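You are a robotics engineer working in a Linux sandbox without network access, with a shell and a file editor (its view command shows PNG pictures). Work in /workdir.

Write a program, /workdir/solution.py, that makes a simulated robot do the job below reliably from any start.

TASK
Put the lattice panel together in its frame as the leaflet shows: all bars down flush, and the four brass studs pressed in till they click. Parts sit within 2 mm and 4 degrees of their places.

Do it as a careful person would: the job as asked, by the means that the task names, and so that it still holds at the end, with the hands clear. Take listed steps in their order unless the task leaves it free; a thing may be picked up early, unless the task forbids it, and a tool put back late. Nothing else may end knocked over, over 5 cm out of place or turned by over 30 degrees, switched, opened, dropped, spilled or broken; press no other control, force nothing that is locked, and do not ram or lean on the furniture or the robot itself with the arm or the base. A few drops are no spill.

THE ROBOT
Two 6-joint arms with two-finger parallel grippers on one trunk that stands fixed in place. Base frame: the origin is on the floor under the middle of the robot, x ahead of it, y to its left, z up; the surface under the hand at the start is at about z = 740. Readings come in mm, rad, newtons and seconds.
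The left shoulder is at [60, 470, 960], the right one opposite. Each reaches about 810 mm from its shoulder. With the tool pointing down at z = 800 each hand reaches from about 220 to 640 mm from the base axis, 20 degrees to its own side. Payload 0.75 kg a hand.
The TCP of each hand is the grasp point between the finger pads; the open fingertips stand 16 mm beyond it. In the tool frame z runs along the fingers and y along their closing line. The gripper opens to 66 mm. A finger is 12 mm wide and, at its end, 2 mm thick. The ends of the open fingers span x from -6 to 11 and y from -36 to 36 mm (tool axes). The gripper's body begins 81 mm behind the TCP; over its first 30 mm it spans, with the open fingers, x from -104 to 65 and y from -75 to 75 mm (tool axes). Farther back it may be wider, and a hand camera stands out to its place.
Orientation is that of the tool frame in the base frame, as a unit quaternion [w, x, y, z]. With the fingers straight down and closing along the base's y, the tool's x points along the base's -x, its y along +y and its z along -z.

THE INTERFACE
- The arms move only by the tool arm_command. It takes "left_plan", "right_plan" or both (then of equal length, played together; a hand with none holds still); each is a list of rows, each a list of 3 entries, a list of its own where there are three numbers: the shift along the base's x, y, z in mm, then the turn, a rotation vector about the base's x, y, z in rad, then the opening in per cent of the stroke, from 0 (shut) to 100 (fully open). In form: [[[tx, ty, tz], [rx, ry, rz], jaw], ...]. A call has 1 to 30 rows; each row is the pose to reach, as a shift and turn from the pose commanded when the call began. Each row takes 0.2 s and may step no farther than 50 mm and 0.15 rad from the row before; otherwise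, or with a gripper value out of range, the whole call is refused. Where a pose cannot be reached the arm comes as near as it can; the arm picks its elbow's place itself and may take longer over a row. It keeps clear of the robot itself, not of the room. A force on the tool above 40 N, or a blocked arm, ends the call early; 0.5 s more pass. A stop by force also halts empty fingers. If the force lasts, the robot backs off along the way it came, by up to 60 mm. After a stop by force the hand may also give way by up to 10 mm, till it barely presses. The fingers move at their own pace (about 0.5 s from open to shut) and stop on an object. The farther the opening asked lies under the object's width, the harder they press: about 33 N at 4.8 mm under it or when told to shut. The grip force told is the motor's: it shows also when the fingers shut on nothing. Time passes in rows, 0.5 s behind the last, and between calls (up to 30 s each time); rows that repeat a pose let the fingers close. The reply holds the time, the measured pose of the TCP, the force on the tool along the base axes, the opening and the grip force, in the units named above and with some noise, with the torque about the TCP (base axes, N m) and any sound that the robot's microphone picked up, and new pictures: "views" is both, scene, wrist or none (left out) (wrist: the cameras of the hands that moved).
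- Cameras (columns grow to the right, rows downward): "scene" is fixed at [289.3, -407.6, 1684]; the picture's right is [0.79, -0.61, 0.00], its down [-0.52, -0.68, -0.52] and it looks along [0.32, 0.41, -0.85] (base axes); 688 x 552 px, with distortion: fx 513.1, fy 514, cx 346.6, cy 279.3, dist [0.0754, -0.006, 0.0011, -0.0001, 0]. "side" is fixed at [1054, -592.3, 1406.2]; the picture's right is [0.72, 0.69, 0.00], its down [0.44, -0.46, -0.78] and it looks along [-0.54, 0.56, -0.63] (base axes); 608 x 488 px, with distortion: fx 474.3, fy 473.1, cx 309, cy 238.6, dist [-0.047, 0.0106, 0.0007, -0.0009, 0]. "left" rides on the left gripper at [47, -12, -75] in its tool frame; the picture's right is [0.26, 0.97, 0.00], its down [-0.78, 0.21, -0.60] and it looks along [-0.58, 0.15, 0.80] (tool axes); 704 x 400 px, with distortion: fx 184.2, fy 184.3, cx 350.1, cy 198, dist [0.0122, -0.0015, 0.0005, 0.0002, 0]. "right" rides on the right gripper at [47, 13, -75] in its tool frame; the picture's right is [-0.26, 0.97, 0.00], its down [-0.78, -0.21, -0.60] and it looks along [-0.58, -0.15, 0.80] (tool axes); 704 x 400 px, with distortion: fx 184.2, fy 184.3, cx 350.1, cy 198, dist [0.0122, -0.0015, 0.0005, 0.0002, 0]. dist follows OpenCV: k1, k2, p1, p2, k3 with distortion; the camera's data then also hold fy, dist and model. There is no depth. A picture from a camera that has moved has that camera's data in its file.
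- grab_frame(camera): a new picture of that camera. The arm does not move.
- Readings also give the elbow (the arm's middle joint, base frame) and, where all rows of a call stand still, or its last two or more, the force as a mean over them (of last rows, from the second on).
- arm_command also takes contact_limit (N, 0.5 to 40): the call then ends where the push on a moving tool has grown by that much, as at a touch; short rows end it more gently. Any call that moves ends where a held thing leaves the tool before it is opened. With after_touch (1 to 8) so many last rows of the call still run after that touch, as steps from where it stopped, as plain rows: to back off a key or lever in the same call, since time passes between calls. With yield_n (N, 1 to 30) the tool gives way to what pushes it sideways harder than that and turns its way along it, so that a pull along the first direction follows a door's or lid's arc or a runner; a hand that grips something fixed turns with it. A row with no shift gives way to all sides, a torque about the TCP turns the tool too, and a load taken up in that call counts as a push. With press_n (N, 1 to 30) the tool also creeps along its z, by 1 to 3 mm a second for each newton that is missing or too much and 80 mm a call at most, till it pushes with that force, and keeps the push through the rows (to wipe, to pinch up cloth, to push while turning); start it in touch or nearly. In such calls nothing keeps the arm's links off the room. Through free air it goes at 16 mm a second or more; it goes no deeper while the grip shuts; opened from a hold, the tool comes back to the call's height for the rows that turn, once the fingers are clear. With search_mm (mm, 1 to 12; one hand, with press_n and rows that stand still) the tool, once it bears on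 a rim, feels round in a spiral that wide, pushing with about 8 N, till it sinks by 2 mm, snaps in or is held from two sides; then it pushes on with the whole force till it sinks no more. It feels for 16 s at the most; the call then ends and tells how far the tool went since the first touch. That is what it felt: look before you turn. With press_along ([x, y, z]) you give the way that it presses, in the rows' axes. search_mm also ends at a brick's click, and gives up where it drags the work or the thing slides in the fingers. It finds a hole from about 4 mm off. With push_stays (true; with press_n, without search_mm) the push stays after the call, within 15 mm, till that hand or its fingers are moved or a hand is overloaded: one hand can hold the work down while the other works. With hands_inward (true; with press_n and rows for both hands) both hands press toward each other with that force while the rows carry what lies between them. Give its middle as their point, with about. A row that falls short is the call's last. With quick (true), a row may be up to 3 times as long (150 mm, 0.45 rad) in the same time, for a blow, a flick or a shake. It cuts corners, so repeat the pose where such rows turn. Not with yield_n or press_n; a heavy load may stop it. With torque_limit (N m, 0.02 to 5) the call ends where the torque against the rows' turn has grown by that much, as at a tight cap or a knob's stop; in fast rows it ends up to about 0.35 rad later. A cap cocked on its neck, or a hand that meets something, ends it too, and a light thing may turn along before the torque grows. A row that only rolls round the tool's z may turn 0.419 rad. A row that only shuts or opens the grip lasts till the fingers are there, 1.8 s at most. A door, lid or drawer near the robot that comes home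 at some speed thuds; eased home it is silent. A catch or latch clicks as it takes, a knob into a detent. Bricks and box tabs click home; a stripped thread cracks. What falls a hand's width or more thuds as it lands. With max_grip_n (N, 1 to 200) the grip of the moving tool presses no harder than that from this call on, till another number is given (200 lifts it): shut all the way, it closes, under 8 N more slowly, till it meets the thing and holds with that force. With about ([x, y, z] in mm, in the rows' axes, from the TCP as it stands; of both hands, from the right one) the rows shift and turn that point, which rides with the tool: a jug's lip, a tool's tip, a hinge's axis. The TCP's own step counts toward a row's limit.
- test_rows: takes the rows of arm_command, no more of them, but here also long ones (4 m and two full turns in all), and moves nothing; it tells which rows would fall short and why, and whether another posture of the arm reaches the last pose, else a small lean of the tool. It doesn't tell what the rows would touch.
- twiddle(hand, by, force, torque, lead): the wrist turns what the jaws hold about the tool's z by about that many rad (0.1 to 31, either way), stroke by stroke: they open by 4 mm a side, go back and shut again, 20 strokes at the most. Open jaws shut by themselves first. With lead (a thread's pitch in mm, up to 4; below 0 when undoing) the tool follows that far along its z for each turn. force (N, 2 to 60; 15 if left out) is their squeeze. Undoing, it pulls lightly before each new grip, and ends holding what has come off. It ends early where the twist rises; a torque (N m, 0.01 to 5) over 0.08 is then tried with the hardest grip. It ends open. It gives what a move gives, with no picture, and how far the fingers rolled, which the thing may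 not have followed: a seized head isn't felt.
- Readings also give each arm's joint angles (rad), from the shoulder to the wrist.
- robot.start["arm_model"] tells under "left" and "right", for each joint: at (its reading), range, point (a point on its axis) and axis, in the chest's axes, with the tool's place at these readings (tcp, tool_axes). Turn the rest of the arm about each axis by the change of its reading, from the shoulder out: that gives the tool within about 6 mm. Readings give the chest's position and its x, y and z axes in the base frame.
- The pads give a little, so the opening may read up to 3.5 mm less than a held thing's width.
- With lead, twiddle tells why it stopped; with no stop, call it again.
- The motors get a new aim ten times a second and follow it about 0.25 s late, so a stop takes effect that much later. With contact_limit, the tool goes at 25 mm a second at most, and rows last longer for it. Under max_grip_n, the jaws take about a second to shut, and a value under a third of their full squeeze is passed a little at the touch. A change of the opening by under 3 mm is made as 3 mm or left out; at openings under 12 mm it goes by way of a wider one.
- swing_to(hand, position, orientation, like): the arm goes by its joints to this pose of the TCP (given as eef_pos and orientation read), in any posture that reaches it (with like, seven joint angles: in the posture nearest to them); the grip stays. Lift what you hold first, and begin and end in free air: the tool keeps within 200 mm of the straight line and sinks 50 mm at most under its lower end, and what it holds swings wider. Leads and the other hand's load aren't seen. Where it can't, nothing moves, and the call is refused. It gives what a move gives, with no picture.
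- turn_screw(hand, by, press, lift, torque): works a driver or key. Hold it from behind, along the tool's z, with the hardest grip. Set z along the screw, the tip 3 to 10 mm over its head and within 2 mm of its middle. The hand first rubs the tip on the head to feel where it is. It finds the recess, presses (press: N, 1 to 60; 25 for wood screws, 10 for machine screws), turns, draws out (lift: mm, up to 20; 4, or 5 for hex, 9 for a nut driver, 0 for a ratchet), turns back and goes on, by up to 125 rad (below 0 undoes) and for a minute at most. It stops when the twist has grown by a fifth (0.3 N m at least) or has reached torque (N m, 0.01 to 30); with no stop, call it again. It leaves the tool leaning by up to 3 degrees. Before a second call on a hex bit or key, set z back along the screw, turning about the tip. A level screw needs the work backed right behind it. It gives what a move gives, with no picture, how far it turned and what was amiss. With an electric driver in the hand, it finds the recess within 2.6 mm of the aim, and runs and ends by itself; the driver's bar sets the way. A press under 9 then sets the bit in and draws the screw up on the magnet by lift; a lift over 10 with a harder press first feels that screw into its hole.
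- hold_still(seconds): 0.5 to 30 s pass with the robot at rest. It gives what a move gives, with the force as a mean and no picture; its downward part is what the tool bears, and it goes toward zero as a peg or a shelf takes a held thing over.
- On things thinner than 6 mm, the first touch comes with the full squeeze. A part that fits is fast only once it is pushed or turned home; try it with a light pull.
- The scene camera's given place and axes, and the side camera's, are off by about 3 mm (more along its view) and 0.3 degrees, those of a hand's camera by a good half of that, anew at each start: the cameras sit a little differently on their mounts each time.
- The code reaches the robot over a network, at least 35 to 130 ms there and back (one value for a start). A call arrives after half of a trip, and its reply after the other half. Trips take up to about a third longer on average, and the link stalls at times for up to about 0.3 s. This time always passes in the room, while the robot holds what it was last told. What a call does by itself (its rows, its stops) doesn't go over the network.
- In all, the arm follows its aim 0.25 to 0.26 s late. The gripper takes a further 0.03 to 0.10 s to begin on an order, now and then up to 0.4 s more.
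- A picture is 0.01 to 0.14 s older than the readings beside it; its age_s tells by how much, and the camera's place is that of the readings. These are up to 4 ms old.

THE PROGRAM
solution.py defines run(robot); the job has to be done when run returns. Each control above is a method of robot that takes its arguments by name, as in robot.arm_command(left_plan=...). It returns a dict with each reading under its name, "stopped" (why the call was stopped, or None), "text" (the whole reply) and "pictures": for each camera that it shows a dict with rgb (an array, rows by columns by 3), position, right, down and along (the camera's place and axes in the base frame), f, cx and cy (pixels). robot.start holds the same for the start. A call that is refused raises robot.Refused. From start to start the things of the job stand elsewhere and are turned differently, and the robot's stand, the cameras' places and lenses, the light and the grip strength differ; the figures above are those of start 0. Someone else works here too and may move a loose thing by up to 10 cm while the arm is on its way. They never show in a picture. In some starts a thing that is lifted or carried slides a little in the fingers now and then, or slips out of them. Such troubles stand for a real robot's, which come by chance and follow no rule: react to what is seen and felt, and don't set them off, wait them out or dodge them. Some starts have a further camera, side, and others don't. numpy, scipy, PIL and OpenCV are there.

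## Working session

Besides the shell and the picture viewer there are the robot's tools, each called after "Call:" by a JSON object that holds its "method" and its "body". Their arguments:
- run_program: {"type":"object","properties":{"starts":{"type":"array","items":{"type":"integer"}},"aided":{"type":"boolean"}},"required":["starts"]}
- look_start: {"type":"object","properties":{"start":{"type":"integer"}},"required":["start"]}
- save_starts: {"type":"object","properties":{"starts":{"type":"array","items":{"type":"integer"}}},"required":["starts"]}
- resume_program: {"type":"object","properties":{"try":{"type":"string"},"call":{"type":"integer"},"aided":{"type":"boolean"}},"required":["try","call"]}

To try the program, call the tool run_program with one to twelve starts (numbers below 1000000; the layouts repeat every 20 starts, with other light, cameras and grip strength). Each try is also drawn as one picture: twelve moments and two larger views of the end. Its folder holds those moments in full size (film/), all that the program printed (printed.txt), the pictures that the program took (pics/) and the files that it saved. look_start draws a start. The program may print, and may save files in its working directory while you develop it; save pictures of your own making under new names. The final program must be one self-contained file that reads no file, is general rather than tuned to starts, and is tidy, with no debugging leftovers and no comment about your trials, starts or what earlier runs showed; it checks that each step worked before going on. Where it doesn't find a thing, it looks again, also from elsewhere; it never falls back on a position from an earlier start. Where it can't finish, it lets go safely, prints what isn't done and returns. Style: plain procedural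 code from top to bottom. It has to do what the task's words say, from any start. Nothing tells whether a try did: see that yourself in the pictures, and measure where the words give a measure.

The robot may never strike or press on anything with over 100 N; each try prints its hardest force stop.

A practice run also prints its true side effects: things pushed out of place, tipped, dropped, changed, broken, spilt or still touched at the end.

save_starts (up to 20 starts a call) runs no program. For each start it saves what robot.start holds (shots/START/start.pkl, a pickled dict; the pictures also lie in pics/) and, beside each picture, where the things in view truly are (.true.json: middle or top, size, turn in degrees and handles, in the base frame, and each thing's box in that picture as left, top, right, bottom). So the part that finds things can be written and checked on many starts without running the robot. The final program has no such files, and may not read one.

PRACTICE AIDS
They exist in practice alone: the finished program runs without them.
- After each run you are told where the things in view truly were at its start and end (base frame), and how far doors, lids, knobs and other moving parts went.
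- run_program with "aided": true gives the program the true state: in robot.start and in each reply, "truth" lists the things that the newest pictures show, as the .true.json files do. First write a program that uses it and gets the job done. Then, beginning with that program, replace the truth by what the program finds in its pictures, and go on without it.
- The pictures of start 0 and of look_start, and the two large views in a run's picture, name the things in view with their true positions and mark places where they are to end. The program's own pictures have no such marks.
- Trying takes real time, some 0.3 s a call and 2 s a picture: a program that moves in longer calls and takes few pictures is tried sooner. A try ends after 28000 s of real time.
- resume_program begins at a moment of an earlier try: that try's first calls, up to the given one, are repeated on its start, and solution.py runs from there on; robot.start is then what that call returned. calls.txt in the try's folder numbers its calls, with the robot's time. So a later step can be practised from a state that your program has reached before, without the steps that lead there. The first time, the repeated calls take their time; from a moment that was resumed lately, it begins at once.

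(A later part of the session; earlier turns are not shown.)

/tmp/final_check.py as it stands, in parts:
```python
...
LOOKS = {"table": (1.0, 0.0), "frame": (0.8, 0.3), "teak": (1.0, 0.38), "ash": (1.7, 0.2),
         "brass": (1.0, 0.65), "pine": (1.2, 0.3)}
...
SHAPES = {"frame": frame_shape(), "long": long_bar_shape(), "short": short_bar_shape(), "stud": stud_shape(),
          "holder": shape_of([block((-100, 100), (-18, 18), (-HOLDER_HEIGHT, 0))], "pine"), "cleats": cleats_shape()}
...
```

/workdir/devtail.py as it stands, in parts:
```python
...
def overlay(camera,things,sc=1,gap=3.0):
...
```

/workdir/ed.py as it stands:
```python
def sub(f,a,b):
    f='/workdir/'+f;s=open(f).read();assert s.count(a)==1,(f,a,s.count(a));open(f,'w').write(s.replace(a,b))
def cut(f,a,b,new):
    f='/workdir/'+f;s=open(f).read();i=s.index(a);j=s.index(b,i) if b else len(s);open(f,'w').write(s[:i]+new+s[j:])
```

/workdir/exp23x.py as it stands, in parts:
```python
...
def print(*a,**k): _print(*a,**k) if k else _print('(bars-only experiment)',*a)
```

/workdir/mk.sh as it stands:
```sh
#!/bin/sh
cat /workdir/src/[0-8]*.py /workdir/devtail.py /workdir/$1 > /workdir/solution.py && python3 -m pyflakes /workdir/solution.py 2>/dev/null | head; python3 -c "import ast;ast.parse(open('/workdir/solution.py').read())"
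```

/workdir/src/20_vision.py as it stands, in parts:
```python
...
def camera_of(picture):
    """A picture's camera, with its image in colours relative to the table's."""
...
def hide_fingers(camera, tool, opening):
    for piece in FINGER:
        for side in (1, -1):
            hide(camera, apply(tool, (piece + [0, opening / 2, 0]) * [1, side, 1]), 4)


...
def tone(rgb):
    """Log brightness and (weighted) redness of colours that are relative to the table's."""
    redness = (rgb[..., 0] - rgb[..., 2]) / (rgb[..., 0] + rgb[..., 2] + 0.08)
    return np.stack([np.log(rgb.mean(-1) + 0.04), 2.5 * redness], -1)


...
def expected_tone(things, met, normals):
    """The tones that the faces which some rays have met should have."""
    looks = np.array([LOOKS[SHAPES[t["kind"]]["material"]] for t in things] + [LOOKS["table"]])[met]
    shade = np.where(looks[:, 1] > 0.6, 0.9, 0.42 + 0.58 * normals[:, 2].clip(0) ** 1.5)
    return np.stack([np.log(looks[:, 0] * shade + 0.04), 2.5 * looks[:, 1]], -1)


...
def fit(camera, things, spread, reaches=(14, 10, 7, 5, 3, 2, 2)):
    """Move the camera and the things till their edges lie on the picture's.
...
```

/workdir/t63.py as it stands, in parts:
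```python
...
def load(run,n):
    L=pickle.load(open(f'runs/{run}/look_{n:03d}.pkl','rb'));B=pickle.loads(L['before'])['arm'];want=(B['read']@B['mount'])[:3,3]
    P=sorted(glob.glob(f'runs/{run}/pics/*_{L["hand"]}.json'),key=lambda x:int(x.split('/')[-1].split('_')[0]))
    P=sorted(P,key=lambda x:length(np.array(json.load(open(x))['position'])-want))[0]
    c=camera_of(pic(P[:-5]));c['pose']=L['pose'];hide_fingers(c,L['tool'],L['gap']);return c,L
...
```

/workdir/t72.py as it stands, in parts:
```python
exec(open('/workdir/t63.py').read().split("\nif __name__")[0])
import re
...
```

```bash
cd /workdir && cat devtail.py && ./mk.sh exp22.py && cat tv.sh dv.sh t56.py t60.py
```

```text
import pickle as _pickle, time as _time
np.set_printoptions(linewidth=220,suppress=True,precision=1)
def tr(*a):
    with open('trace.txt','a') as f: print(*a,file=f)
class Rec:
    def __init__(s,robot): s.r=robot;s.start=robot.start;s.Refused=robot.Refused;s.n=0;s.t=0;s.pics=0
    def __getattr__(s,n):
        def f(**k):
            r=getattr(s.r,n)(**k);s.n+=1;s.pics+=len(r.get('pictures') or {});s.t=r.get('t',s.t)
            if r.get('stopped'): tr('   STOPPED call',s.n,r['stopped'])
            new={k for k in set(r)-set(s.start)-{'text','stopped','taken','pictures','truth','left_mean force','right_mean force'} if 'allow a turn' not in k and not k.startswith('stop')}
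            if new: tr('   KEYS call',s.n,{k:r[k] for k in new})
            import re
            m=re.search(r'[^\n]*(sound|click|thud)[^\n]*',r.get('text',''))
            if m: tr('   SOUND call',s.n,m.group(0)[:200])
            return r
        return f
def truth_things(L):
    out=[]
    for t in L:
        k={'long teak bar':'long','short ash bar':'short','brass stud':'stud','lattice frame':'frame'}.get(t['name'])
        if k:
            c=list(t['centre']); 
            if k=='stud': c[2]+=0
            out.append(dict(kind=k,pose=flat_pose(*c,np.radians(t['yaw'])),tilt=t.get('tilt')))
    return out
def overlay(camera,things,sc=1,gap=3.0):
    im=np.clip(camera['image']*140,0,255)[:,:,::-1].astype(np.uint8).copy()
    im[camera['hidden'],0]=np.minimum(im[camera['hidden'],0],215)+40
    im=cv2.resize(im,None,fx=sc,fy=sc,interpolation=cv2.INTER_CUBIC)
    e=edge_points(camera,things,gap)
    if len(e['owner']):
        px=edge_pixels(camera,things,e)[0]; s,x=edge_profiles(camera,e,px,2)
        ok=((s>.3)&(np.abs(x)<1)).any(1)
        for p,o in zip(px,ok):
            cv2.circle(im,tuple((((p+.5)*sc-.5)*8).round().astype(int).tolist()),6,(0,255,0) if o else (255,0,255),-1,cv2.LINE_AA,3)
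    return im
def rel(A,B):
    d=inverse(B)@A;return 'p %s r %s'%(d[:3,3].round(1),(turn_vector(d[:3,:3])*1000).round(0))
def plain(things): return [{k:v for k,v in t.items() if k not in('arm','views')} for t in things]
FOCUS={}
_look=look
def look(arm,things,*a,**k):
    b=tool_pose(arm);before=_pickle.dumps(dict(arm={k:v for k,v in arm.items() if k not in('robot','reply')},things=plain(things)))
    c=_look(arm,things,*a,**k);d=difference(tool_pose(arm),b);n=arm['robot'].n
    s='  look %d %s m%.2f/%d shift %.1f %.0f'%(n,arm['hand'][0],c['match'],c['seen'],length(d[:3]),length(d[3:])*1000)
    for t in things:
        if t['state']=='held': s+=' held'

    if FOCUS:
        t=FOCUS['part'];P=FOCUS['place'];h=HALF_LENGTH[t['kind']];e=apply(inverse(P)@t['pose'],[[-h,0,0],[h,0,0]])
        s+=' | m%.2f/%d x %.1f y %s z %s'%(t['match'],t['seen'],e[:,0].mean(),e[:,1],e[:,2])
    tr(s,'F',arm['force'])
    _pickle.dump(dict(pic=arm['robot'].pics-1,before=before,pose=c['pose'],things=plain(things),gap=arm['gap'],tool=tool_pose(arm),hand=arm['hand']),open('look_%03d.pkl'%n,'wb'))
    return c
_settle=settle
def settle(arm,goal,place,limits,reach=0.0,**k):
    n=arm['robot'].n;r=_settle(arm,goal,place,limits,reach,**k);ends=apply(place,[[reach,0,0],[-reach,0,0]])
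    miss=(apply(tool_pose(arm)@inverse(goal),ends)-ends)@place[:3,:3]
    tr('  settle',arm['robot'].n-n,r,miss.ravel());return r
def start_things(robot):
    th=truth_things(robot.start['truth'])
    th=[dict(kind='frame',pose=flat_pose(572,40,752,-np.pi/2))]+[t for t in th if t['kind']!='frame']
    for t in th: t['state']='fixed' if t['kind']=='frame' else 'loose'
    return th
def truth_now(robot):
    return truth_things(robot.grab_frame(camera='scene').get('truth',[])+robot.grab_frame(camera='side').get('truth',[]))
def truth_of(robot,part,cam='scene'):
    L=[t for t in truth_things(robot.grab_frame(camera=cam).get('truth',[])) if t['kind']==part['kind']]
    if not L: return None
    t=min(L,key=lambda t:length(t['pose'][:3,3]-part['pose'][:3,3]));tr('  TRUTH',t['pose'][:3,3],'yaw %.0f'%np.degrees(yaw_of(t['pose'])),'tilt',t['tilt']);return t
def desc(h):
    T=h['take'];z=T[:3,2]
    return '%s k=%d lean=%.0f head=%.0f'%('tooth' if h['across'][0] else 'side',round(h['pads'][0]/42),np.degrees(np.arccos(-h['pose'][2,2])),np.degrees(np.arctan2(-h['pose'][1,0],-h['pose'][0,0])))+(' roll=%.0f'%np.degrees(np.arcsin(T[2,1])) if abs(T[2,1])>.01 else '')
DRV=[]
_drive=drive
def drive(arm,path,*a,**k):
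    before=arm['joints'].copy();r=_drive(arm,path,*a,**k)
    DRV.append(dict(h=arm['hand'],before=before,path=np.array(path),after=arm['joints'].copy(),lag=arm['lag'].copy(),ok=r,aim=arm['aim'].copy(),n=arm['robot'].n));return r
def save_all(): _pickle.dump(DRV,open('drv.pkl','wb'))
def tool(p,yaw,lean,roll=0):
    d=np.radians
    return pose_of(p,turn([0,0,d(yaw)])@turn([d(roll),0,0])@turn([0,-d(lean),0])@np.diag([-1.,1,-1]))

_refit=refit
def refit(camera,things,thing,guesses,spread,*a,**k):
    r=_refit(camera,things,thing,guesses,spread,*a,**k)
    if 'pose' not in thing or thing.get('state')=='held': return r
    s='  refit m%.2f/%d'%(r['match'],r['seen'])
    if FOCUS:
        P=FOCUS['place'];h=HALF_LENGTH[r['kind']];e=apply(inverse(P)@r['pose'],[[-h,0,0],[h,0,0]]);s+=' x %.1f y %s z %s'%(e[:,0].mean(),e[:,1],e[:,2])
    tr(s);return r
_move=move
def move(arm,*g,**k):
    r=_move(arm,*g,**k)
    if FOCUS and FOCUS['part']['state']=='held' and 'force' in k:
        t=FOCUS['part'];P=FOCUS['place'];h=HALF_LENGTH[t['kind']];e=apply(inverse(P)@tool_pose(arm)@t['grip'],[[-h,0,0],[h,0,0]]);tr('  moved',r,'x %.1f y %s z %s'%(e[:,0].mean(),e[:,1],e[:,2]))
    elif not r: tr('  MOVE FAILED')
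    return r
_send=send
def send(arm,aims,*a,**k):
    r=_send(arm,aims,*a,**k)
    if PRESS:
        d=difference(tool_pose(arm)@pose_of(UP*TIP),PRESS[0]@pose_of(UP*TIP));tr('    tip',d[:3],'rot',(d[3:]*1e3).round(0),'F',arm['force'])
    return r
PRESS=[]
_press=press
def press(arm,goal,forces,**k):
    PRESS.append(goal);r=_press(arm,goal,forces,**k);PRESS.clear();return r

_check=check_grip
def check_grip(arm,things,part):
    g0=squared(part['grip'],part['hold']);_check(arm,things,part);g=part['grip'];H=part['hold']
    pv=lambda a,b:turn_vector(a[:3,:3]@b[:3,:3].T)[1];d=apply(g,H['pads'])-apply(g0,H['pads'])
    P=FOCUS['place'];h=HALF_LENGTH[part['kind']];e=apply(inverse(P)@part['pose'],[[-h,0,0],[h,0,0]])
    tr('  grip turn %.3f (all %.3f) slide %s x %.1f y %s z %s'%(pv(g,g0),pv(g,inverse(H['pose'])),d,e[:,0].mean(),e[:,1],e[:,2]))
#!/bin/sh
grep -E "^[A-Z]|took|ALIGN|TO |lowered|LOWER|home|HOME|STUCK|FAILED|AGAIN|STOPPED|KEYS|heights|PRESS|FORGET|SOUND|TRUTH|missing \[" /workdir/runs/$1/trace.txt | cut -c1-${2:-200}
#!/bin/sh
# drop view: RUN [first line] [count]
grep -E "DROPPED|TRUTH|SEEK|SURVEY|TAKE|FORGET|took False|LOWER|STUCK|LOOK ROUND|NOT HOME|  TO |END" runs/$1/trace.txt | awk '!(/TRUTH/ && a[$0]++)' | cut -c1-${4:-150} | tail -n +${2:-1} | head -${3:-60}
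exec(open('/workdir/dev.py').read())
from PIL import Image
def pic(path):
    j=json.load(open(path+'.json'));j['rgb']=np.array(Image.open(path+'.png').convert('RGB'));return j
def show(P): return '(%.0f,%.0f,%.0f yaw %.0f pitch %.0f roll %.0f)'%(*P[:3,3],np.degrees(yaw_of(P)),np.degrees(np.arcsin(P[2,0])),np.degrees(np.arctan2(P[2,1],P[2,2])))
def world(nlong=3,nshort=0):
    F=flat_pose(571,39,752,-np.pi/2);th=[dict(kind='frame',state='fixed',pose=F)]
    th+=[dict(kind='long',state='home',pose=p) for p in slots_of(F,'long')[:nlong]]
    th+=[dict(kind='short',state='home',pose=p) for p in slots_of(F,'short')[:nshort]]
    return th
def locate(p,th,gap,hand):
    c=camera_of(p);A,_,_=pickle.load(open('runs/053_start188/state_%s.pkl'%sorted(glob.glob('runs/053_start188/state_*'))[5][-7:-4],'rb'))
    arm=A[HANDS.index(hand)];hide_fingers(c,c['pose']@inverse(arm['mount']),gap)
    sp=np.diag([8,8,8,.04,.04,.04]);best=None
    for t in th: t['spread']=np.zeros((6,0))
    for s in best_steps(c,th,c,sp,6):
        t=dict(c,pose=nudged(c['pose'],s));fit(t,th,sp,(10,7,5,3,2,2))
        if best is None or t['match']>best['match']: best=t
    return best
if __name__=='__main__':
    th=world();c=locate(pic('runs/052_start188/pics/188_right'),th,66,'right');print(c['match'],c['seen'],c['pose'][:3,3])
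    for x,y in ((470,0),(500,0),(520,10),(540,20)):
        bar=dict(kind='long',pose=flat_pose(x,y,807,np.pi/2));f=bar_near(c,th,bar)
        print(x,y,f and (show(f['pose']),f['match'],f['seen'],evidence(c,th+[f])-evidence(c,th)))
    cv2.imwrite('v.png',overlay(c,th+([f] if f else [])))
exec(open('/workdir/t56.py').read().split("if __name__")[0])
import re
def load(run,n):
    L=pickle.load(open(f'runs/{run}/look_{n:03d}.pkl','rb'));calls=[l.split() for l in open(f'runs/{run}/calls.txt')]
    P=sorted((x for x in glob.glob(f'runs/{run}/pics/*.png') if not x.split('/')[-1].startswith('000')),key=lambda x:int(x.split('/')[-1].split('_')[0]))
    c=camera_of(pic(P[L['pic']][:-4]));c['pose']=L['pose'];hide_fingers(c,L['tool'],L['gap']);return c,L
if __name__=='__main__':
  for d in sorted(glob.glob('runs/05[13]_*')):
    bar=None
    for l in open(d+'/trace.txt'):
        m=re.match(r'SEEK call \d+ (..)\((-?\d+),(-?\d+),(-?\d+)',l)
        if m: bar=dict(kind={'lo':'long','sh':'short'}[m[1]],pose=flat_pose(int(m[2]),int(m[3]),752,np.radians(int(m[4]))))
        if l.startswith('  look'): n=int(l.split()[1])
        if 'SEEK FOUND' in l:
            c,L=load(d[5:],n);t0=time.time();f=bar_near(c,L['things'],bar)
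            print(d,n,l.strip()[:70],'->',f and (show(f['pose']),round(f['match'],2),f['seen']),'%.0fs'%(time.time()-t0),flush=True)
```

Call:
{"method": "run_program", "body": {"starts": [208], "aided": false}}

```text
start 208: the program ran to its end; ended at 1151 s after 628 calls; force stops 0; side effects: none; picture: runs/066_start208/film.png
truly, at the start (base frame, mm): long teak bar middle [597.0, -187.0, 752.0], turned -1.0 degrees; long teak bar middle [590.0, -231.0, 752.0], turned 0.0 degrees; long teak bar middle [587.0, -278.0, 752.0], turned 2.0 degrees; long teak bar middle [564.0, -332.0, 752.0], turned -1.0 degrees; short ash bar middle [388.0, 359.0, 752.0], turned -105.0 degrees; short ash bar middle [482.0, 397.0, 752.0], turned -82.0 degrees; short ash bar middle [551.0, 391.0, 752.0], turned -78.0 degrees; short ash bar middle [620.0, 382.0, 752.0], turned -92.0 degrees; short ash bar middle [665.0, 367.0, 752.0], turned -90.0 degrees; short ash bar middle [703.0, 367.0, 752.0], turned -92.0 degrees; brass stud middle [509.0, -380.0, 758.0], turned -90.0 degrees; brass stud middle [561.0, -380.0, 758.0], turned -90.0 degrees; brass stud middle [613.0, -380.0, 758.0], turned -90.0 degrees; brass stud middle [665.0, -380.0, 758.0], turned -90.0 degrees; lattice frame middle [572.0, 40.0, 752.0], turned -90.0 degrees
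truly, at the end (base frame, mm): long teak bar middle [509.0, 40.0, 752.0], turned 90.0 degrees; long teak bar middle [551.0, 40.0, 752.0], turned 90.0 degrees; long teak bar middle [635.0, 39.0, 752.0], turned 90.0 degrees; long teak bar middle [593.0, 40.0, 752.0], turned 90.0 degrees; short ash bar middle [572.0, 103.0, 752.0], turned 180.0 degrees; short ash bar middle [572.0, 145.0, 752.0], turned 0.0 degrees; short ash bar middle [572.0, 19.0, 752.0], turned 0.0 degrees; short ash bar middle [572.0, 61.0, 752.0], turned 0.0 degrees; short ash bar middle [572.0, -23.0, 752.0], turned 180.0 degrees; short ash bar middle [572.0, -65.0, 752.0], turned 180.0 degrees; brass stud middle [461.0, -113.0, 764.0], turned -15.0 degrees; brass stud middle [684.0, 192.0, 764.0], turned -1.0 degrees; brass stud middle [462.0, 193.0, 764.0], turned 6.0 degrees; brass stud middle [683.0, -114.0, 764.0], turned -119.0 degrees
Done: all bars are flush and the four studs have clicked.
```

```bash
cd /workdir && cp bak/final_065.py solution.py && ./tv.sh 066_start208 170 | head -120; grep -n "look" runs/066_start208/trace.txt | awk '{print $3,$4,$5,$6,$7,$8,$9,$10,$11}' | grep " l " | head -80
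```

```text
SURVEY call 2 - 5 missing [0, 0, 0] gone  new fr(573,46,-90) ho(589,-376,0) st(511,-377,0) st(563,-376,0) st(615,-376,0) st(667,-376,0) sh(481,403,98) sh(551,398,102) sh(
LOOK ROUND 5
  missing [0, 0, 0]
  survey 18 - 20 missing [0, 0, 0] gone  new 
TAKE call 20 t 60 long [ 598.7 -181.6  752. ] right k=2 L=25 w=14 head -1 lean 25 roll 0 strain 0.4
  took True 13.3
  TO [510.   45.3] roll 0 head 90 lean 25 roll 0 True strain 0.1
  lowered True call 43
  heights [1.3 0.1]
  home
  survey 45 - 47 missing [0, 0, 0] gone  new 
TAKE call 47 t 110 long [ 590.9 -227.   752. ] right k=-2 L=40 w=14 head 1 lean 40 roll 0 strain 1.7
  took True 13.3
  TO [552.   45.5] roll 0 head 90 lean 40 roll 0 True strain 1.3
  lowered True call 76
  heights [0.2 0.1]
  home
  survey 78 - 80 missing [0, 0, 0] gone  new 
TAKE call 80 t 166 long [ 565.4 -328.1  752. ] right k=0 L=15 w=14 head -1 lean 15 roll 0 strain 0.0
  took True 13.3
  TO [394.3 -55.1] roll 0 head 90 lean 15 roll 0 False strain 0.1
  lowered True call 98
  survey 98 - 100 missing [0, 0, 0] gone  new 
TAKE call 100 t 202 long [394.3 -55.1 752. ] left k=1 L=35 w=28 head 0 lean 35 roll 0 strain 0.3
  took True 26.1
  TO [594.   45.6] roll 0 head 0 lean 35 roll 0 True strain 0.2
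  lowered True call 121
  heights [0.  0.2]
  home
  survey 123 - 125 missing [0, 0, 0] gone  new 
TAKE call 125 t 253 long [ 590.5 -271.6  752. ] right k=0 L=15 w=14 head 3 lean 15 roll 0 strain 0.0
  took True 13.3
  TO [394.3 -55.1] roll 0 head 90 lean 15 roll 0 False strain 0.1
  lowered True call 143
  survey 143 - 145 missing [0, 0, 0] gone  new 
TAKE call 145 t 289 long [394.3 -55.1 752. ] left k=2 L=35 w=28 head 0 lean 35 roll 0 strain 0.3
  took True 26.1
  TO [636.   45.8] roll 0 head 0 lean 35 roll 0 True strain 0.4
  DIP AGAIN -0.024
  lowered True call 178
  heights [0.2 0.1]
  home
  heights [0.5 0.1]
  home
  heights [0.2 0.3]
  home
  heights [0.  0.6]
  home
  survey 186 - 188 missing [0, 0, 0] gone  new 
TAKE call 188 t 369 short [550.4 396.9 752. ] left k=2 L=25 w=14 head -78 lean 25 roll 0 strain 0.4
  FORGET sh(550,397,102)
  took False 25.4
SEEK call 190 sh(550,397,102)
  survey 192 - 194 missing [0, 0, 0] gone  new 
TAKE call 194 t 413 short [551.2 397.4 752. ] left k=-2 L=25 w=14 head -78 lean 25 roll 0 strain 0.4
  took True 13.3
  TO [573.   24.6] roll 0 head 0 lean 25 roll 0 True strain 2.8
  lowered True call 216
  heights [-0.1  0. ]
  home
  survey 218 - 220 missing [0, 0, 0] gone  new 
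TAKE call 220 t 460 short [620.1 385.7 752. ] left k=2 L=10 w=14 head -92 lean 10 roll 0 strain 0.3
  took True 13.3
  TO [572.9  66.6] roll 0 head 0 lean 10 roll 0 True strain 0.2
  lowered True call 244
  heights [ 0.4 -0.6]
  home
  survey 246 - 248 missing [0, 0, 0] gone  new 
TAKE call 248 t 510 short [482.2 402.2 752. ] left k=2 L=10 w=14 head -82 lean 10 roll 0 strain 0.3
  took True 13.3
  TO [572.7 108.6] roll 0 head 0 lean 10 roll 0 True strain 0.7
   STOPPED call 260 stopped in row 6 (left hand): the held thing left the tool; the commanded pose is now the measured one
  TRAVEL FAILED
  LOWER FAILED call 261 0.0
SET ASIDE
  FORGET sh(536,277,128 Z808 PITCH 0 ROLL -0 m0.74)
SURVEY call 264 - 266 missing [0, 0, 0] gone  new sh(512,342,118)
SEEK call 266 sh(536,277,128 Z808 PITCH 0 ROLL -0 m0.74)
  survey 266 - 267 missing [0, 0, 0] gone  new 
TAKE call 267 t 536 short [387.9 364.2 752. ] left k=-2 L=10 w=14 head 75 lean 10 roll 0 strain 0.5
  took True 13.3
  TO [572.7 108.6] roll 0 head 0 lean 10 roll 0 True strain 0.6
  lowered True call 289
  heights [ 0.2 -0.1]
  home
  survey 291 - 293 missing [0, 0, 0] gone  new 
TAKE call 293 t 594 short [512.6 342.1 752. ] left k=2 L=15 w=14 head -62 lean 15 roll 0 strain 0.3
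  took True 13.3
  TO [572.6 150.6] roll 0 head 0 lean 15 roll 0 True strain 0.8
  lowered True call 316
  heights [ 0.5 -0.5]
  home
  survey 318 - 320 missing [0, 0, 0] gone  new 
TAKE call 320 t 642 short [665.8 374.2 752. ] left k=0 L=15 w=14 head -89 lean 15 roll 15 strain 0.3
  took True 13.3
  TO [393.8  94.9] roll 0 head -90 lean 15 roll 0 False strain 0.1
  lowered True call 337
  survey 337 - 339 missing [0, 0, 0] gone  new 
TAKE call 339 t 674 short [393.8  94.9 752. ] right k=-2 L=25 w=14 head 90 lean 25 roll 0 strain 0.1
  took True 13.3
  TO [573.2 -17.4] roll 0 head 0 lean 25 roll 0 True strain 2.3
  lowered True call 361
  heights [-0.4 -0.2]
  home
  survey 363 - 365 missing [0, 0, 0] gone  new 
TAKE call 365 t 722 short [703.6 373.6 752. ] left k=0 L=15 w=14 head -92 lean 15 roll 25 strain 0.3
  took True 13.3
  TO [394.   44.9] roll 0 head -90 lean 15 roll 0 False strain 0.1
  lowered True call 384
  survey 384 - 386 missing [0, 0, 0] gone  new 
TAKE call 386 t 758 short [394.   44.9 752. ] right k=-2 L=10 w=14 head 90 lean 10 roll 0 strain 0.1
  took True 13.3
  TO [573.3 -59.4] roll 0 head 0 lean 10 roll 0 True strain 0.9
  lowered True call 408
  heights [ 0.1 -0.1]
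  home
  heights [-0.2 -0.5]
  home
  heights [ 0.  -0.5]
  home
7 l m0.75/1346 shift 5.7 47 F [ 1.6
9 l m0.87/994 shift 1.8 3 F [-0.4 -0.3
11 l m0.78/1184 shift 0.9 0 F [ 1.2
102 l m0.84/1622 shift 4.2 5 | m0.92/529 x
110 l m0.79/970 shift 1.6 2 held | m0.00/0
118 l m0.73/1120 shift 1.8 2 held | m0.00/0
123 l m0.84/1570 shift 0.6 1 | m0.92/300 x
147 l m0.82/1454 shift 0.8 1 | m0.86/462 x
158 l m0.84/855 shift 0.3 2 held | m0.00/0
168 l m0.76/1083 shift 1.0 2 held | m0.00/0
175 l m0.82/1031 shift 0.8 3 held | m0.00/0
180 l m0.85/1576 shift 0.3 2 | m0.88/311 x
182 l m0.83/1695 shift 0.2 1 | m0.85/311 x
184 l m0.83/1720 shift 0.4 0 | m0.83/314 x
186 l m0.82/1636 shift 0.4 0 | m0.86/315 x
190 l m0.55/829 shift 0.5 3 | m0.40/189 x
192 l m0.85/745 shift 0.4 2 F [-4.5 1.5
196 l m0.75/833 shift 0.3 2 | m0.66/197 x
206 l m0.84/1603 shift 0.4 3 held | m0.00/0
213 l m0.80/1224 shift 1.0 2 held | m0.00/0
218 l m0.80/1796 shift 0.4 1 | m0.91/136 x
222 l m0.65/1088 shift 0.4 2 | m0.71/199 x
232 l m0.83/1661 shift 0.7 2 held | m0.00/0
241 l m0.80/1483 shift 0.5 1 held | m0.00/0
246 l m0.76/1735 shift 0.2 0 | m0.89/123 x
250 l m0.68/847 shift 0.2 1 | m0.74/217 x
269 l m0.73/546 shift 0.2 1 | m0.84/179 x
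280 l m0.80/1750 shift 0.4 1 held | m0.00/0
286 l m0.79/1513 shift 0.2 1 held | m0.00/0
291 l m0.72/1710 shift 0.0 1 | m0.92/126 x
295 l m0.63/462 shift 0.3 3 | m0.55/215 x
305 l m0.75/1554 shift 0.3 2 held | m0.00/0
313 l m0.77/1290 shift 0.2 2 held | m0.00/0
318 l m0.72/1528 shift 0.1 3 | m0.90/127 x
322 l m0.67/471 shift 0.1 2 | m0.78/133 x
332 l m0.83/1222 shift 0.2 2 held | m0.00/0
368 l m0.72/218 shift 0.2 2 | m0.88/113 x
379 l m0.85/1243 shift 0.3 1 held | m0.00/0
447 l m0.79/1302 shift 0.5 1 | m0.97/35 x
455 l m0.82/453 shift 0.2 2 held | m0.00/0
464 l m0.81/577 shift 0.3 1 held | m0.00/0
473 l m0.80/583 shift 0.2 1 held | m0.00/0
478 l m0.82/563 shift 0.2 0 held | m0.00/0
487 l m0.73/1023 shift 0.5 1 | m0.94/36 x
522 l m0.80/1283 shift 0.9 1 | m0.97/36 x
531 l m0.80/1505 shift 0.7 3 held | m0.00/0
538 l m0.81/1398 shift 0.6 1 held | m0.00/0
551 l m0.74/889 shift 0.4 2 | m1.00/28 x
```

```bash
cd /workdir && cat > t70.py <<'E'
exec(open('/workdir/t63.py').read().split("\nif __name__")[0])
ims=[]
for n in map(int,sys.argv[2:]):
    c,L=load(sys.argv[1],n);im=overlay(c,L['things'],3)[:800,500:1700];cv2.putText(im,str(n),(3,25),0,1,(0,0,255));ims.append(im)
    print(n,235/c['glare'])
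cv2.imwrite('v.png',np.vstack(ims))
E
python3 t70.py 066_start208 190 295; sed -n '/TAKE call 188/,/TAKE call 194/p' runs/066_start208/trace.txt
```

```text
190 [219.44 215.19 202.92]
295 [193.03 189.59 179.03]
TAKE call 188 t 369 short [550.4 396.9 752. ] left k=2 L=25 w=14 head -78 lean 25 roll 0 strain 0.4
  look 190 l m0.55/829 shift 0.5 3 | m0.40/189 x 0.0 y [-0.  0.] z [0. 0.] F [-3.2 -0.3 -1.2]
  refit m0.40/189 x 0.5 y [ 0.2 -0.5] z [0. 0.]
  FORGET sh(550,397,102)
  took False 25.4
SEEK call 190 sh(550,397,102)
  look 192 l m0.85/745 shift 0.4 2 F [-4.5  1.5 -0.2]
  refit m0.00/0
  refit m0.00/0
  refit m0.64/47
  refit m0.58/114
  refit m0.65/43
  refit m0.69/67
  refit m0.44/18
  refit m0.39/28
  refit m0.37/54
  refit m0.71/55
  refit m0.62/52
  refit m0.68/75
  refit m0.47/38
  refit m0.76/46
  refit m0.00/0
  refit m0.64/22
  refit m0.46/52
  refit m0.59/44
  refit m0.63/63
  refit m0.00/8
  refit m0.67/110
  refit m0.89/131
  refit m0.91/130
  refit m0.00/0
  refit m0.00/0
  refit m0.00/0
  refit m0.35/135
  refit m0.47/123
  refit m0.17/64
  refit m0.14/57
  refit m0.30/69
  refit m0.45/103
  refit m0.46/98
  refit m0.39/165
  refit m0.39/160
  refit m0.41/167
  refit m0.16/86
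  refit m0.12/40
  refit m0.22/162
  refit m0.53/121
  refit m0.77/26
  refit m0.55/112
  refit m0.65/142
  refit m0.64/146
  refit m0.63/139
  refit m0.10/20
  refit m0.66/131
  refit m0.36/80
  refit m0.65/82
  refit m0.32/103
  refit m0.23/48
  refit m0.59/58
  refit m0.39/170
  refit m0.40/173
  refit m0.43/119
  refit m0.43/118
  refit m0.29/109
  refit m0.22/90
  refit m0.44/101
  refit m0.23/118
  refit m0.58/186
  refit m0.55/206
  refit m0.57/197
  refit m0.90/130
  refit m0.89/100
  refit m0.91/129
  refit m0.38/96
  refit m0.26/145
  refit m0.38/97
  refit m0.39/148
  refit m0.43/124
  refit m0.44/127
  refit m0.39/122
  refit m0.48/117
  refit m0.47/126
  refit m0.21/118
  refit m0.21/120
  refit m0.04/74
  refit m0.18/132
  refit m0.23/150
  refit m0.22/155
  refit m0.65/68
  refit m0.53/125
  refit m0.50/124
  refit m0.74/34
  refit m0.76/41
  refit m0.72/93
  refit m0.60/75
  refit m0.64/73
  refit m0.63/86
  refit m0.46/175
  refit m0.54/164
  refit m0.46/191
  refit m0.65/55
  refit m0.58/57
  refit m0.68/60
  refit m0.56/224
  refit m0.57/225
  refit m0.48/224
  refit m0.57/46
  refit m0.23/230
  refit m0.51/112
  refit m0.65/124
  refit m0.62/176
  refit m0.62/178
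  refit m0.83/189
  refit m0.85/190
  refit m0.83/189
  refit m0.27/143
  refit m0.22/119
  refit m0.29/133
  refit m0.59/202
  refit m0.56/218
  refit m0.59/207
  refit m0.56/218
  refit m0.54/215
  refit m0.58/192
  refit m0.30/161
  refit m0.27/186
  refit m0.31/166
  refit m0.39/282
  refit m0.43/249
  refit m0.40/284
  refit m0.43/268
  refit m0.44/264
  refit m0.44/266
  refit m0.71/126
  refit m0.78/160
  refit m0.75/101
  refit m0.63/132
  refit m0.64/137
  refit m0.58/137
  refit m0.61/132
  refit m0.67/107
  refit m0.67/75
  refit m0.35/116
  refit m0.34/82
  refit m0.45/100
  refit m0.42/151
  refit m0.43/167
  refit m0.39/142
  refit m0.59/123
  refit m0.55/186
  refit m0.38/211
  refit m0.56/195
  refit m0.51/210
  refit m0.49/184
  refit m0.83/189
  refit m0.77/200
  refit m0.76/202
  refit m0.41/150
  refit m0.40/144
  refit m0.41/226
  refit m0.56/218
  refit m0.55/218
  refit m0.55/218
  refit m0.54/222
  refit m0.56/218
  refit m0.54/221
  refit m0.22/233
  refit m0.18/137
  refit m0.22/236
  refit m0.42/271
  refit m0.41/281
  refit m0.45/257
  refit m0.44/267
  refit m0.44/258
  refit m0.45/265
  refit m0.82/177
  refit m0.83/176
  refit m0.85/180
  refit m0.83/185
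  refit m0.84/183
  refit m0.84/185
  refit m0.42/175
  refit m0.47/175
  refit m0.47/191
  refit m0.56/225
  refit m0.55/164
  refit m0.58/159
  refit m0.55/221
  refit m0.57/224
  refit m0.55/226
  refit m0.38/207
  refit m0.43/271
  refit m0.39/260
  refit m0.44/234
  refit m0.44/236
  refit m0.38/212
  refit m0.84/174
  refit m0.83/190
  refit m0.85/170
  refit m0.66/155
  refit m0.72/205
  refit m0.77/201
  refit m0.58/193
  refit m0.57/193
  refit m0.59/204
  refit m0.59/204
  refit m0.54/216
  refit m0.60/207
  refit m0.18/185
  refit m0.13/182
  refit m0.19/205
  refit m0.34/162
  refit m0.20/161
  refit m0.30/105
  refit m0.44/250
  refit m0.42/261
  refit m0.43/272
  refit m0.84/189
  refit m0.78/195
  refit m0.86/183
  refit m0.83/175
  refit m0.83/185
  refit m0.78/196
  refit m0.51/201
  refit m0.49/198
  refit m0.56/225
  refit m0.57/162
  refit m0.48/184
  refit m0.42/167
  refit m0.53/222
  refit m0.56/229
  refit m0.55/233
  refit m0.42/272
  refit m0.44/273
  refit m0.43/276
  refit m0.41/291
  refit m0.44/271
  refit m0.44/271
  refit m0.83/190
  refit m0.84/174
  refit m0.77/199
  refit m0.77/199
  refit m0.71/196
  refit m0.75/203
  refit m0.59/207
  refit m0.58/194
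  refit m0.60/209
  refit m0.60/207
  refit m0.60/209
  refit m0.59/205
  refit m0.41/208
  refit m0.39/212
  refit m0.39/213
  refit m0.31/159
  refit m0.21/231
  refit m0.23/235
  refit m0.44/272
  refit m0.45/259
  refit m0.41/267
  refit m0.83/176
  refit m0.84/189
  refit m0.83/175
  refit m0.83/175
  refit m0.82/171
  refit m0.83/178
  refit m0.40/180
  refit m0.44/159
  refit m0.51/204
  refit m0.52/172
  refit m0.54/168
  refit m0.55/168
  refit m0.44/219
  refit m0.54/229
  refit m0.56/224
  refit m0.35/281
  refit m0.19/169
  refit m0.38/258
  refit m0.47/243
  refit m0.43/274
  refit m0.43/243
  refit m0.78/159
  refit m0.80/51
  refit m0.73/159
  refit m0.61/116
  refit m0.56/70
  refit m0.74/148
  refit m0.59/202
  refit m0.59/192
  refit m0.60/198
  refit m0.60/204
  refit m0.61/199
  refit m0.60/209
  refit m0.40/210
  refit m0.40/211
  refit m0.39/208
  refit m0.31/163
  refit m0.15/124
  refit m0.17/109
  refit m0.55/190
  refit m0.57/187
  refit m0.58/184
  refit m0.71/199
  refit m0.84/187
  refit m0.74/197
  refit m0.71/200
  refit m0.50/226
  refit m0.72/199
  refit m0.56/225
  refit m0.52/221
  refit m0.51/220
  refit m0.31/250
  refit m0.52/241
  refit m0.25/254
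  refit m0.55/244
  refit m0.54/245
  refit m0.50/246
  refit m0.28/363
  refit m0.27/300
  refit m0.34/264
  refit m0.40/295
  refit m0.43/269
  refit m0.33/286
  refit m0.72/127
  refit m0.75/158
  refit m0.76/156
  refit m0.79/156
  refit m0.76/159
  refit m0.78/151
  refit m0.56/129
  refit m0.56/97
  refit m0.48/151
  refit m0.69/112
  refit m0.62/113
  refit m0.59/148
  refit m0.27/130
  refit m0.55/143
  refit m0.53/131
  refit m0.29/114
  refit m0.29/122
  refit m0.27/143
  refit m0.54/193
  refit m0.54/199
  refit m0.55/196
  refit m0.93/126
  refit m0.97/32
  refit m0.92/126
  refit m0.94/17
  refit m0.25/12
  refit m0.60/43
  refit m0.18/119
  refit m0.39/97
  refit m0.23/60
  refit m0.38/78
  refit m0.39/69
  refit m0.29/113
  refit m0.32/77
  refit m0.34/71
  refit m0.30/83
  refit m0.32/103
  refit m0.00/0
  refit m0.38/208
  refit m0.68/93
  refit m0.00/0
  refit m0.53/123
  refit m0.60/10
  refit m0.79/156
  refit m0.80/46
  refit m0.68/144
  refit m0.00/0
  refit m0.80/30
  refit m0.35/17
  refit m0.44/16
  refit m0.19/21
  refit m0.53/36
  refit m0.43/53
  refit m0.68/41
  refit m0.61/46
  refit m0.61/49
  refit m0.63/41
  refit m0.17/6
  refit m0.47/55
  refit m0.54/13
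  refit m0.59/172
  refit m0.58/173
  refit m0.61/66
  refit m0.93/126
  refit m0.97/40
  refit m0.93/122
  refit m0.74/117
  refit m0.74/118
  refit m0.62/143
  refit m0.35/174
  refit m0.35/172
  refit m0.34/171
  refit m0.44/126
  refit m0.59/116
  refit m0.52/133
  refit m0.36/120
  refit m0.18/179
  refit m0.19/124
  refit m0.16/175
  refit m0.21/102
  refit m0.25/133
  refit m0.49/141
  refit m0.51/139
  refit m0.53/89
  refit m0.61/137
  refit m0.69/120
  refit m0.79/52
  refit m0.82/45
  refit m0.68/140
  refit m0.67/141
  refit m0.48/69
  refit m0.51/41
  refit m0.65/86
  refit m0.59/100
  refit m0.57/99
  refit m0.64/108
  refit m0.46/127
  refit m0.20/79
  refit m0.41/99
  refit m0.23/137
  refit m0.20/109
  refit m0.23/151
  refit m0.54/189
  refit m0.57/180
  refit m0.57/184
  align True shift 0 cross 36/70
  SEEK FOUND sh(551,397,-78) z 752.0 m0.85/190
  SEEK left missing 0
  survey 192 - 194 missing [0, 0, 0] gone  new 
TAKE call 194 t 413 short [551.2 397.4 752. ] left k=-2 L=25 w=14 head -78 lean 25 roll 0 strain 0.4
```

View /workdir/v.png

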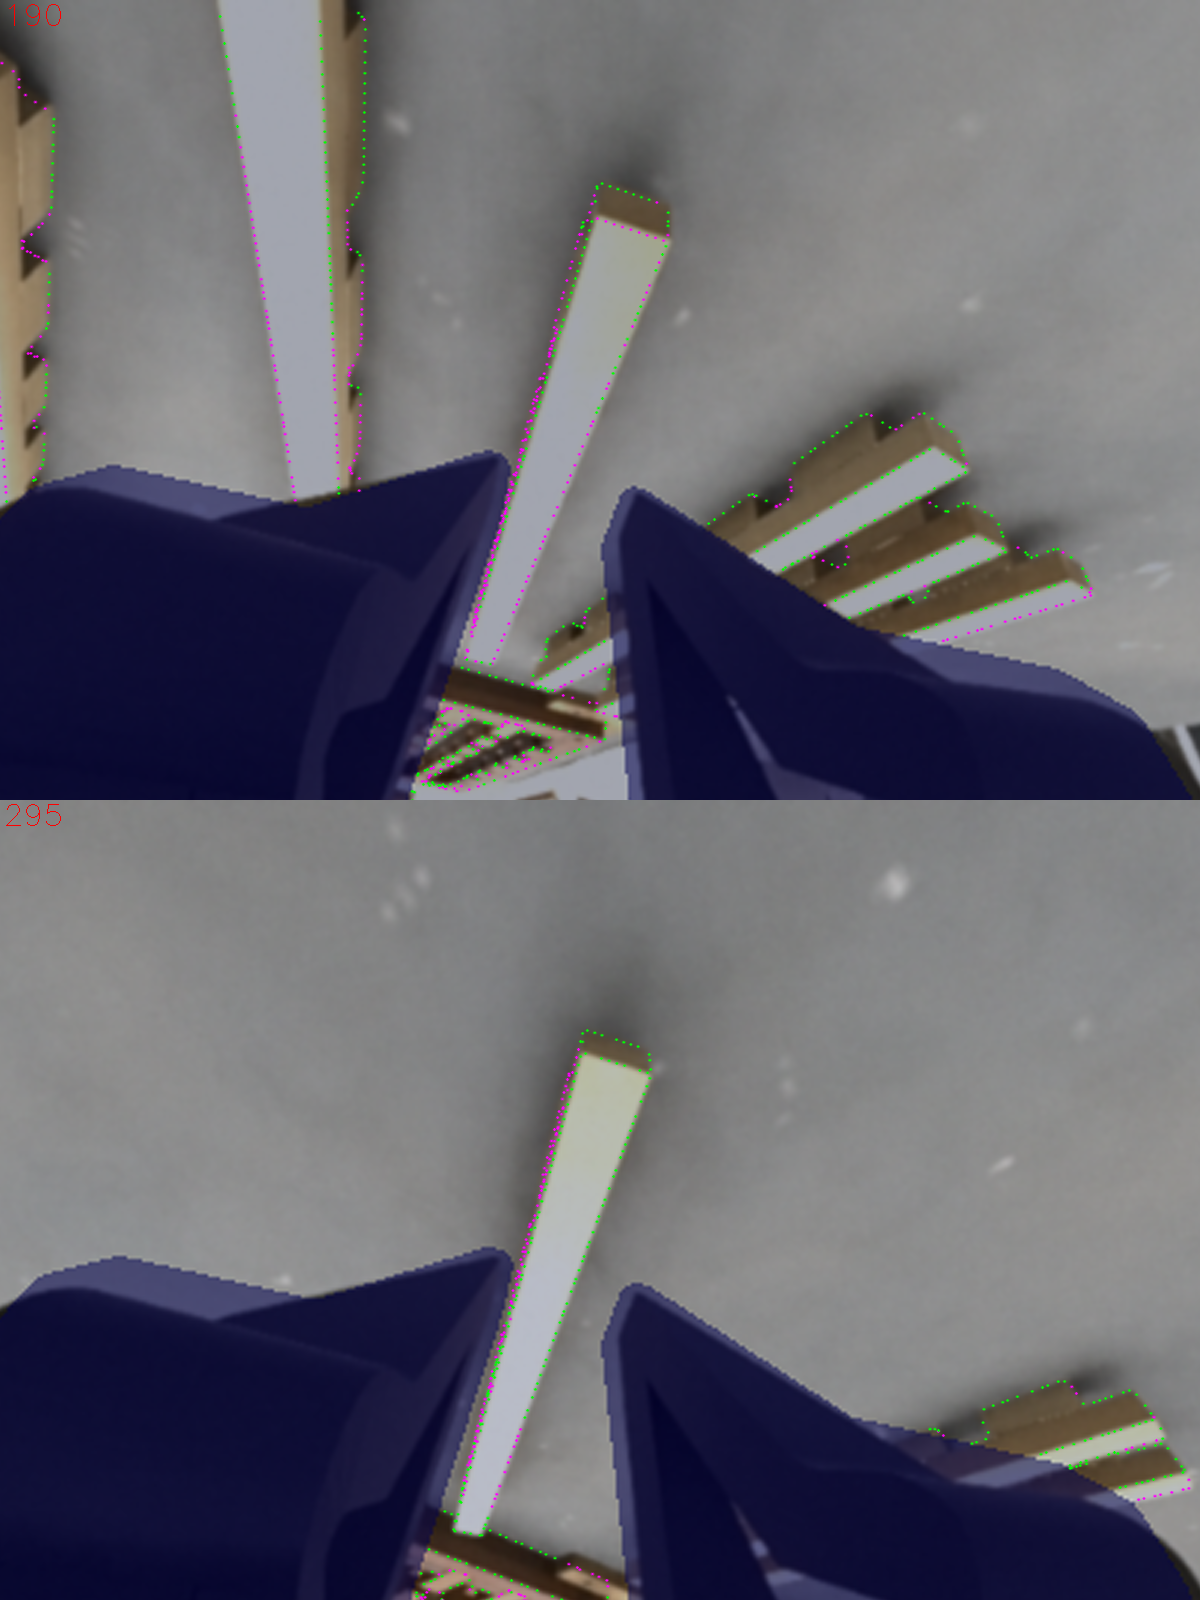

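```bash
cd /workdir && for d in runs/*; do n=$(ls $d 2>/dev/null | grep -c "^look_"); [ $n -gt 30 ] && echo -n "$(basename $d):$n "; done; echo; nproc; grep -n '"tones"\|expected_tone\|glare' src/*.py; df -h . | tail -1
```

```text
020_start1:92 021_start0:138 021_start3:44 022_start0:115 022_start3:264 023_start0:128 024_start0:85 025_start2:60 026_start104:109 026_start105:92 026_start106:91 026_start107:89 026_start108:82 026_start109:80 026_start110:77 026_start111:84 026_start112:82 026_start113:79 026_start114:85 026_start115:86 027_start116:80 027_start117:89 027_start118:77 027_start119:73 027_start120:65 027_start121:76 027_start122:80 027_start123:94 027_start124:79 027_start125:77 027_start126:81 027_start127:79 028_start104:32 028_start111:38 028_start119:45 028_start120:90 028_start122:61 030_start104:59 030_start107:63 030_start111:56 030_start119:167 030_start120:57 030_start124:52 031_start128:77 031_start129:78 031_start130:76 031_start131:79 031_start132:89 031_start133:80 031_start134:75 031_start135:85 031_start136:82 031_start137:82 031_start138:84 031_start139:78 032_start140:80 032_start141:80 032_start142:79 032_start143:78 032_start144:92 032_start145:79 032_start146:79 032_start147:80 032_start148:77 032_start149:79 032_start150:69 032_start151:80 045_start152:83 045_start153:78 045_start154:74 045_start155:77 045_start156:77 045_start157:88 045_start158:85 045_start159:79 045_start160:77 045_start161:85 045_start162:60 045_start163:87 046_start111:78 046_start119:220 046_start120:205 046_start124:76 046_start140:164 046_start141:72 046_start142:82 046_start143:68 047_start111:74 047_start119:75 047_start120:67 047_start122:87 047_start124:94 047_start140:69 048_start120:77 048_start121:62 048_start125:68 048_start126:78 048_start127:78 048_start128:71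 048_start129:76 048_start130:73 051_start167:83 051_start172:81 051_start176:88 051_start177:81 051_start178:85 053_start188:88 053_start190:86 053_start192:82 053_start198:82 059_start190:88 060_start190:271 062_start190:48 063_start190:53 064_start190:37 066_start208:86 
2
src/20_vision.py:18:            "image": (rgb / table).astype(np.float32), "glare": 235 / table, "hidden": np.zeros(rgb.shape[:2], bool)}
src/20_vision.py:93:def expected_tone(things, met, normals):
src/20_vision.py:123:    tones = expected_tone(things, met, normals).reshape(3, -1, 2)
src/20_vision.py:128:    return {"owner": owner[ok], "local": found[ok, 1:4], "across": across[ok], "step": step[ok], "tones": tones[1:, ok]}
src/55_find.py:21:    highlight = (green > camera["glare"][1] * 0.93) & (cv2.dilate(yellow.astype(np.uint8), np.ones((7, 7))) > 0)
src/55_find.py:316:    bare = (np.abs(brightness) < 0.35) & (redness < 0.15) & np.all(rgb < camera["glare"], axis=1)
/dev/vda        252G  6.0G   76G   8% /
```

```bash
cd /workdir && python3 - <<'E'
from ed import *
sub('src/20_vision.py','''def expected_tone(things, met, normals):
    """The tones that the faces which some rays have met should have."""''','''def expected_tone(camera, things, met, normals):
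    """The tones that the faces which some rays have met should have; a bright picture cuts them off at its white."""''')
sub('src/20_vision.py','''    return np.stack([np.log(looks[:, 0] * shade + 0.04), 2.5 * looks[:, 1]], -1)
''','''    rgb = (looks[:, 0] * shade)[:, None] * (1 + np.outer(looks[:, 1], (1, 0, -1)))
    return tone(np.minimum(rgb, camera["white"]))
''')
sub('src/20_vision.py','expected_tone(things, met, normals).reshape','expected_tone(camera, things, met, normals).reshape')
sub('src/20_vision.py',''', "step": step[ok], "tones": tones[1:, ok]}''',''', "step": step[ok]}''')
sub('src/20_vision.py','"glare": 235 / table','"white": 255 / table')
sub('src/55_find.py','camera["glare"][1] * 0.93','camera["white"][1] * 0.857')
sub('src/55_find.py','np.all(rgb < camera["glare"], axis=1)','np.all(rgb < 0.92 * camera["white"], axis=1)')
E
cat > t71.py <<'E'
exec(open('/workdir/t63.py').read().split("\nif __name__")[0])
new_tone=expected_tone
def old_tone(camera,things,met,normals):
    looks = np.array([LOOKS[SHAPES[t["kind"]]["material"]] for t in things] + [LOOKS["table"]])[met]
    shade = np.where(looks[:, 1] > 0.6, 0.9, 0.42 + 0.58 * normals[:, 2].clip(0) ** 1.5)
    return np.stack([np.log(looks[:, 0] * shade + 0.04), 2.5 * looks[:, 1]], -1)
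IDX={}
def load(run,n):
    L=pickle.load(open(f'runs/{run}/look_{n:03d}.pkl','rb'));B=pickle.loads(L['before'])['arm'];want=(B['read']@B['mount'])[:3,3]
    key=(run,L['hand'])
    if key not in IDX:
        P=glob.glob(f'runs/{run}/pics/*_{L["hand"]}.json');IDX[key]=(P,np.array([json.load(open(x))['position'] for x in P]))
    P,pos=IDX[key];c=camera_of(pic(P[np.linalg.norm(pos-want,axis=1).argmin()][:-5]));c['pose']=L['pose'];hide_fingers(c,L['tool'],L['gap']);return c,L
if __name__=='__main__':
  out=[]
  for pat in sys.argv[2:]:
   for d in sorted(glob.glob('runs/'+pat)):
    for f in sorted(glob.glob(d+'/look_*.pkl')):
        n=int(f[-7:-4]);c,L=load(d[5:],n);row=dict(run=d[5:],n=n,white=c['white'][1])
        for name,fn in (('old',old_tone),('new',new_tone)):
            expected_tone=fn;cc=dict(c);th=[dict(t) for t in L['things']]
            fit(cc,th,np.diag([1,1,1,.004,.004,.004]),(3,2,2));row[name]=(cc['match'],cc['seen'],cc['pose'],[(t['kind'],t['state'],t['match'],t['seen'],t['pose']) for t in th])
        out.append(row)
  pickle.dump(out,open(sys.argv[1],'wb'))
E
export OMP_NUM_THREADS=1 OPENBLAS_NUM_THREADS=1; (time python3 t71.py /tmp/a.pkl '066*' '053*' '051*') & (time python3 t71.py /tmp/b.pkl '045*') ; wait
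```

```text
Traceback (most recent call last):
  File "/workdir/t71.py", line 19, in <module>
    n=int(f[-7:-4]);c,L=load(d[5:],n);row=dict(run=d[5:],n=n,white=c['white'][1])
                        ~~~~^^^^^^^^^
  File "/workdir/t71.py", line 13, in load
    P,pos=IDX[key];c=camera_of(pic(P[np.linalg.norm(pos-want,axis=1).argmin()][:-5]));c['pose']=L['pose'];hide_fingers(c,L['tool'],L['gap']);return c,L
                                                    ~~~^~~~~
ValueError: operands could not be broadcast together with shapes (0,) (3,) 

real	0m0.806s
user	0m0.721s
sys	0m0.066s

real	6m2.709s
user	5m56.906s
sys	0m3.764s
```

```bash
cd /workdir && for d in runs/*; do n=$(ls $d 2>/dev/null | grep -c "^look_"); m=$(ls $d/pics 2>/dev/null | wc -l); [ $n -gt 30 ] && [ $m -gt 20 ] && echo -n "$(basename $d):$n/$m "; done; echo
cat > t72.py <<'E'
import pickle,sys,numpy as np
R=sum((pickle.load(open(f,'rb')) for f in sys.argv[1:]),[])
w=np.array([r['white'] for r in R]);print(len(R),'white pct',np.percentile(w,[0,5,25,50,75,100]).round(2))
for lo,hi in ((0,1.3),(1.3,1.5),(1.5,1.8),(1.8,9)):
    S=[r for r in R if lo<=r['white']<hi]
    if not S: continue
    print('white',lo,hi,len(S))
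    for k in ('old','new'):
        s='  %s cam %s'%(k,np.percentile([r[k][0] for r in S],[0,5,50]).round(2))
        for kind in ('short','long','stud','frame'):
            m=[t[2] for r in S for t,u in zip(r[k][3],r['old'][3]) if t[0]==kind and u[3]>(60 if kind!='stud' else 15) and (t[1]=='loose' or kind=='frame')]
            if m: s+=' %s %s'%(kind,np.percentile(m,[1,5,50]).round(2))
        print(s)
    d=[np.linalg.norm(r['old'][2][:3,3]-r['new'][2][:3,3]) for r in S];print('  cam shift',np.percentile(d,[50,95,100]).round(2))
E
python3 t72.py /tmp/a.pkl
```

```text
051_start167:83/226 051_start172:81/216 051_start176:88/240 051_start177:81/216 051_start178:85/230 053_start188:88/232 053_start190:86/234 053_start192:82/218 053_start198:82/226 059_start190:88/216 060_start190:271/584 062_start190:48/140 063_start190:53/146 064_start190:37/102 066_start208:86/228 
842 white pct [1.18 1.43 1.63 1.76 1.93 4.25]
white 0 1.3 8
  old cam [0.56 0.61 0.74] short [0.4  0.42 0.69] long [0.86 0.87 0.89] stud [0.71 0.75 0.97] frame [0.6  0.61 0.68]
  new cam [0.73 0.74 0.8 ] short [0.54 0.66 0.85] long [0.9  0.9  0.91] stud [0.77 0.8  0.97] frame [0.61 0.62 0.71]
  cam shift [0.12 0.32 0.4 ]
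white 1.3 1.5 82
  old cam [0.63 0.67 0.81] short [0.54 0.6  0.86] long [0.18 0.63 0.88] stud [0.42 0.57 0.85] frame [0.54 0.57 0.73]
  new cam [0.63 0.74 0.82] short [0.68 0.73 0.89] long [0.17 0.63 0.88] stud [0.42 0.57 0.85] frame [0.55 0.58 0.73]
  cam shift [0.01 0.15 0.32]
white 1.5 1.8 380
  old cam [0.46 0.74 0.81] short [0.59 0.73 0.91] long [0.48 0.69 0.9 ] stud [0.56 0.67 0.91] frame [0.54 0.58 0.73]
  new cam [0.46 0.74 0.81] short [0.65 0.78 0.91] long [0.48 0.69 0.9 ] stud [0.56 0.67 0.91] frame [0.54 0.58 0.73]
  cam shift [0.01 0.03 0.13]
white 1.8 9 372
  old cam [0.65 0.74 0.82] short [0.49 0.7  0.88] long [0.6  0.71 0.9 ] stud [0.39 0.61 0.79] frame [0.52 0.61 0.77]
  new cam [0.65 0.74 0.82] short [0.49 0.7  0.88] long [0.59 0.73 0.9 ] stud [0.39 0.61 0.79] frame [0.52 0.61 0.78]
  cam shift [0.   0.02 0.09]
```

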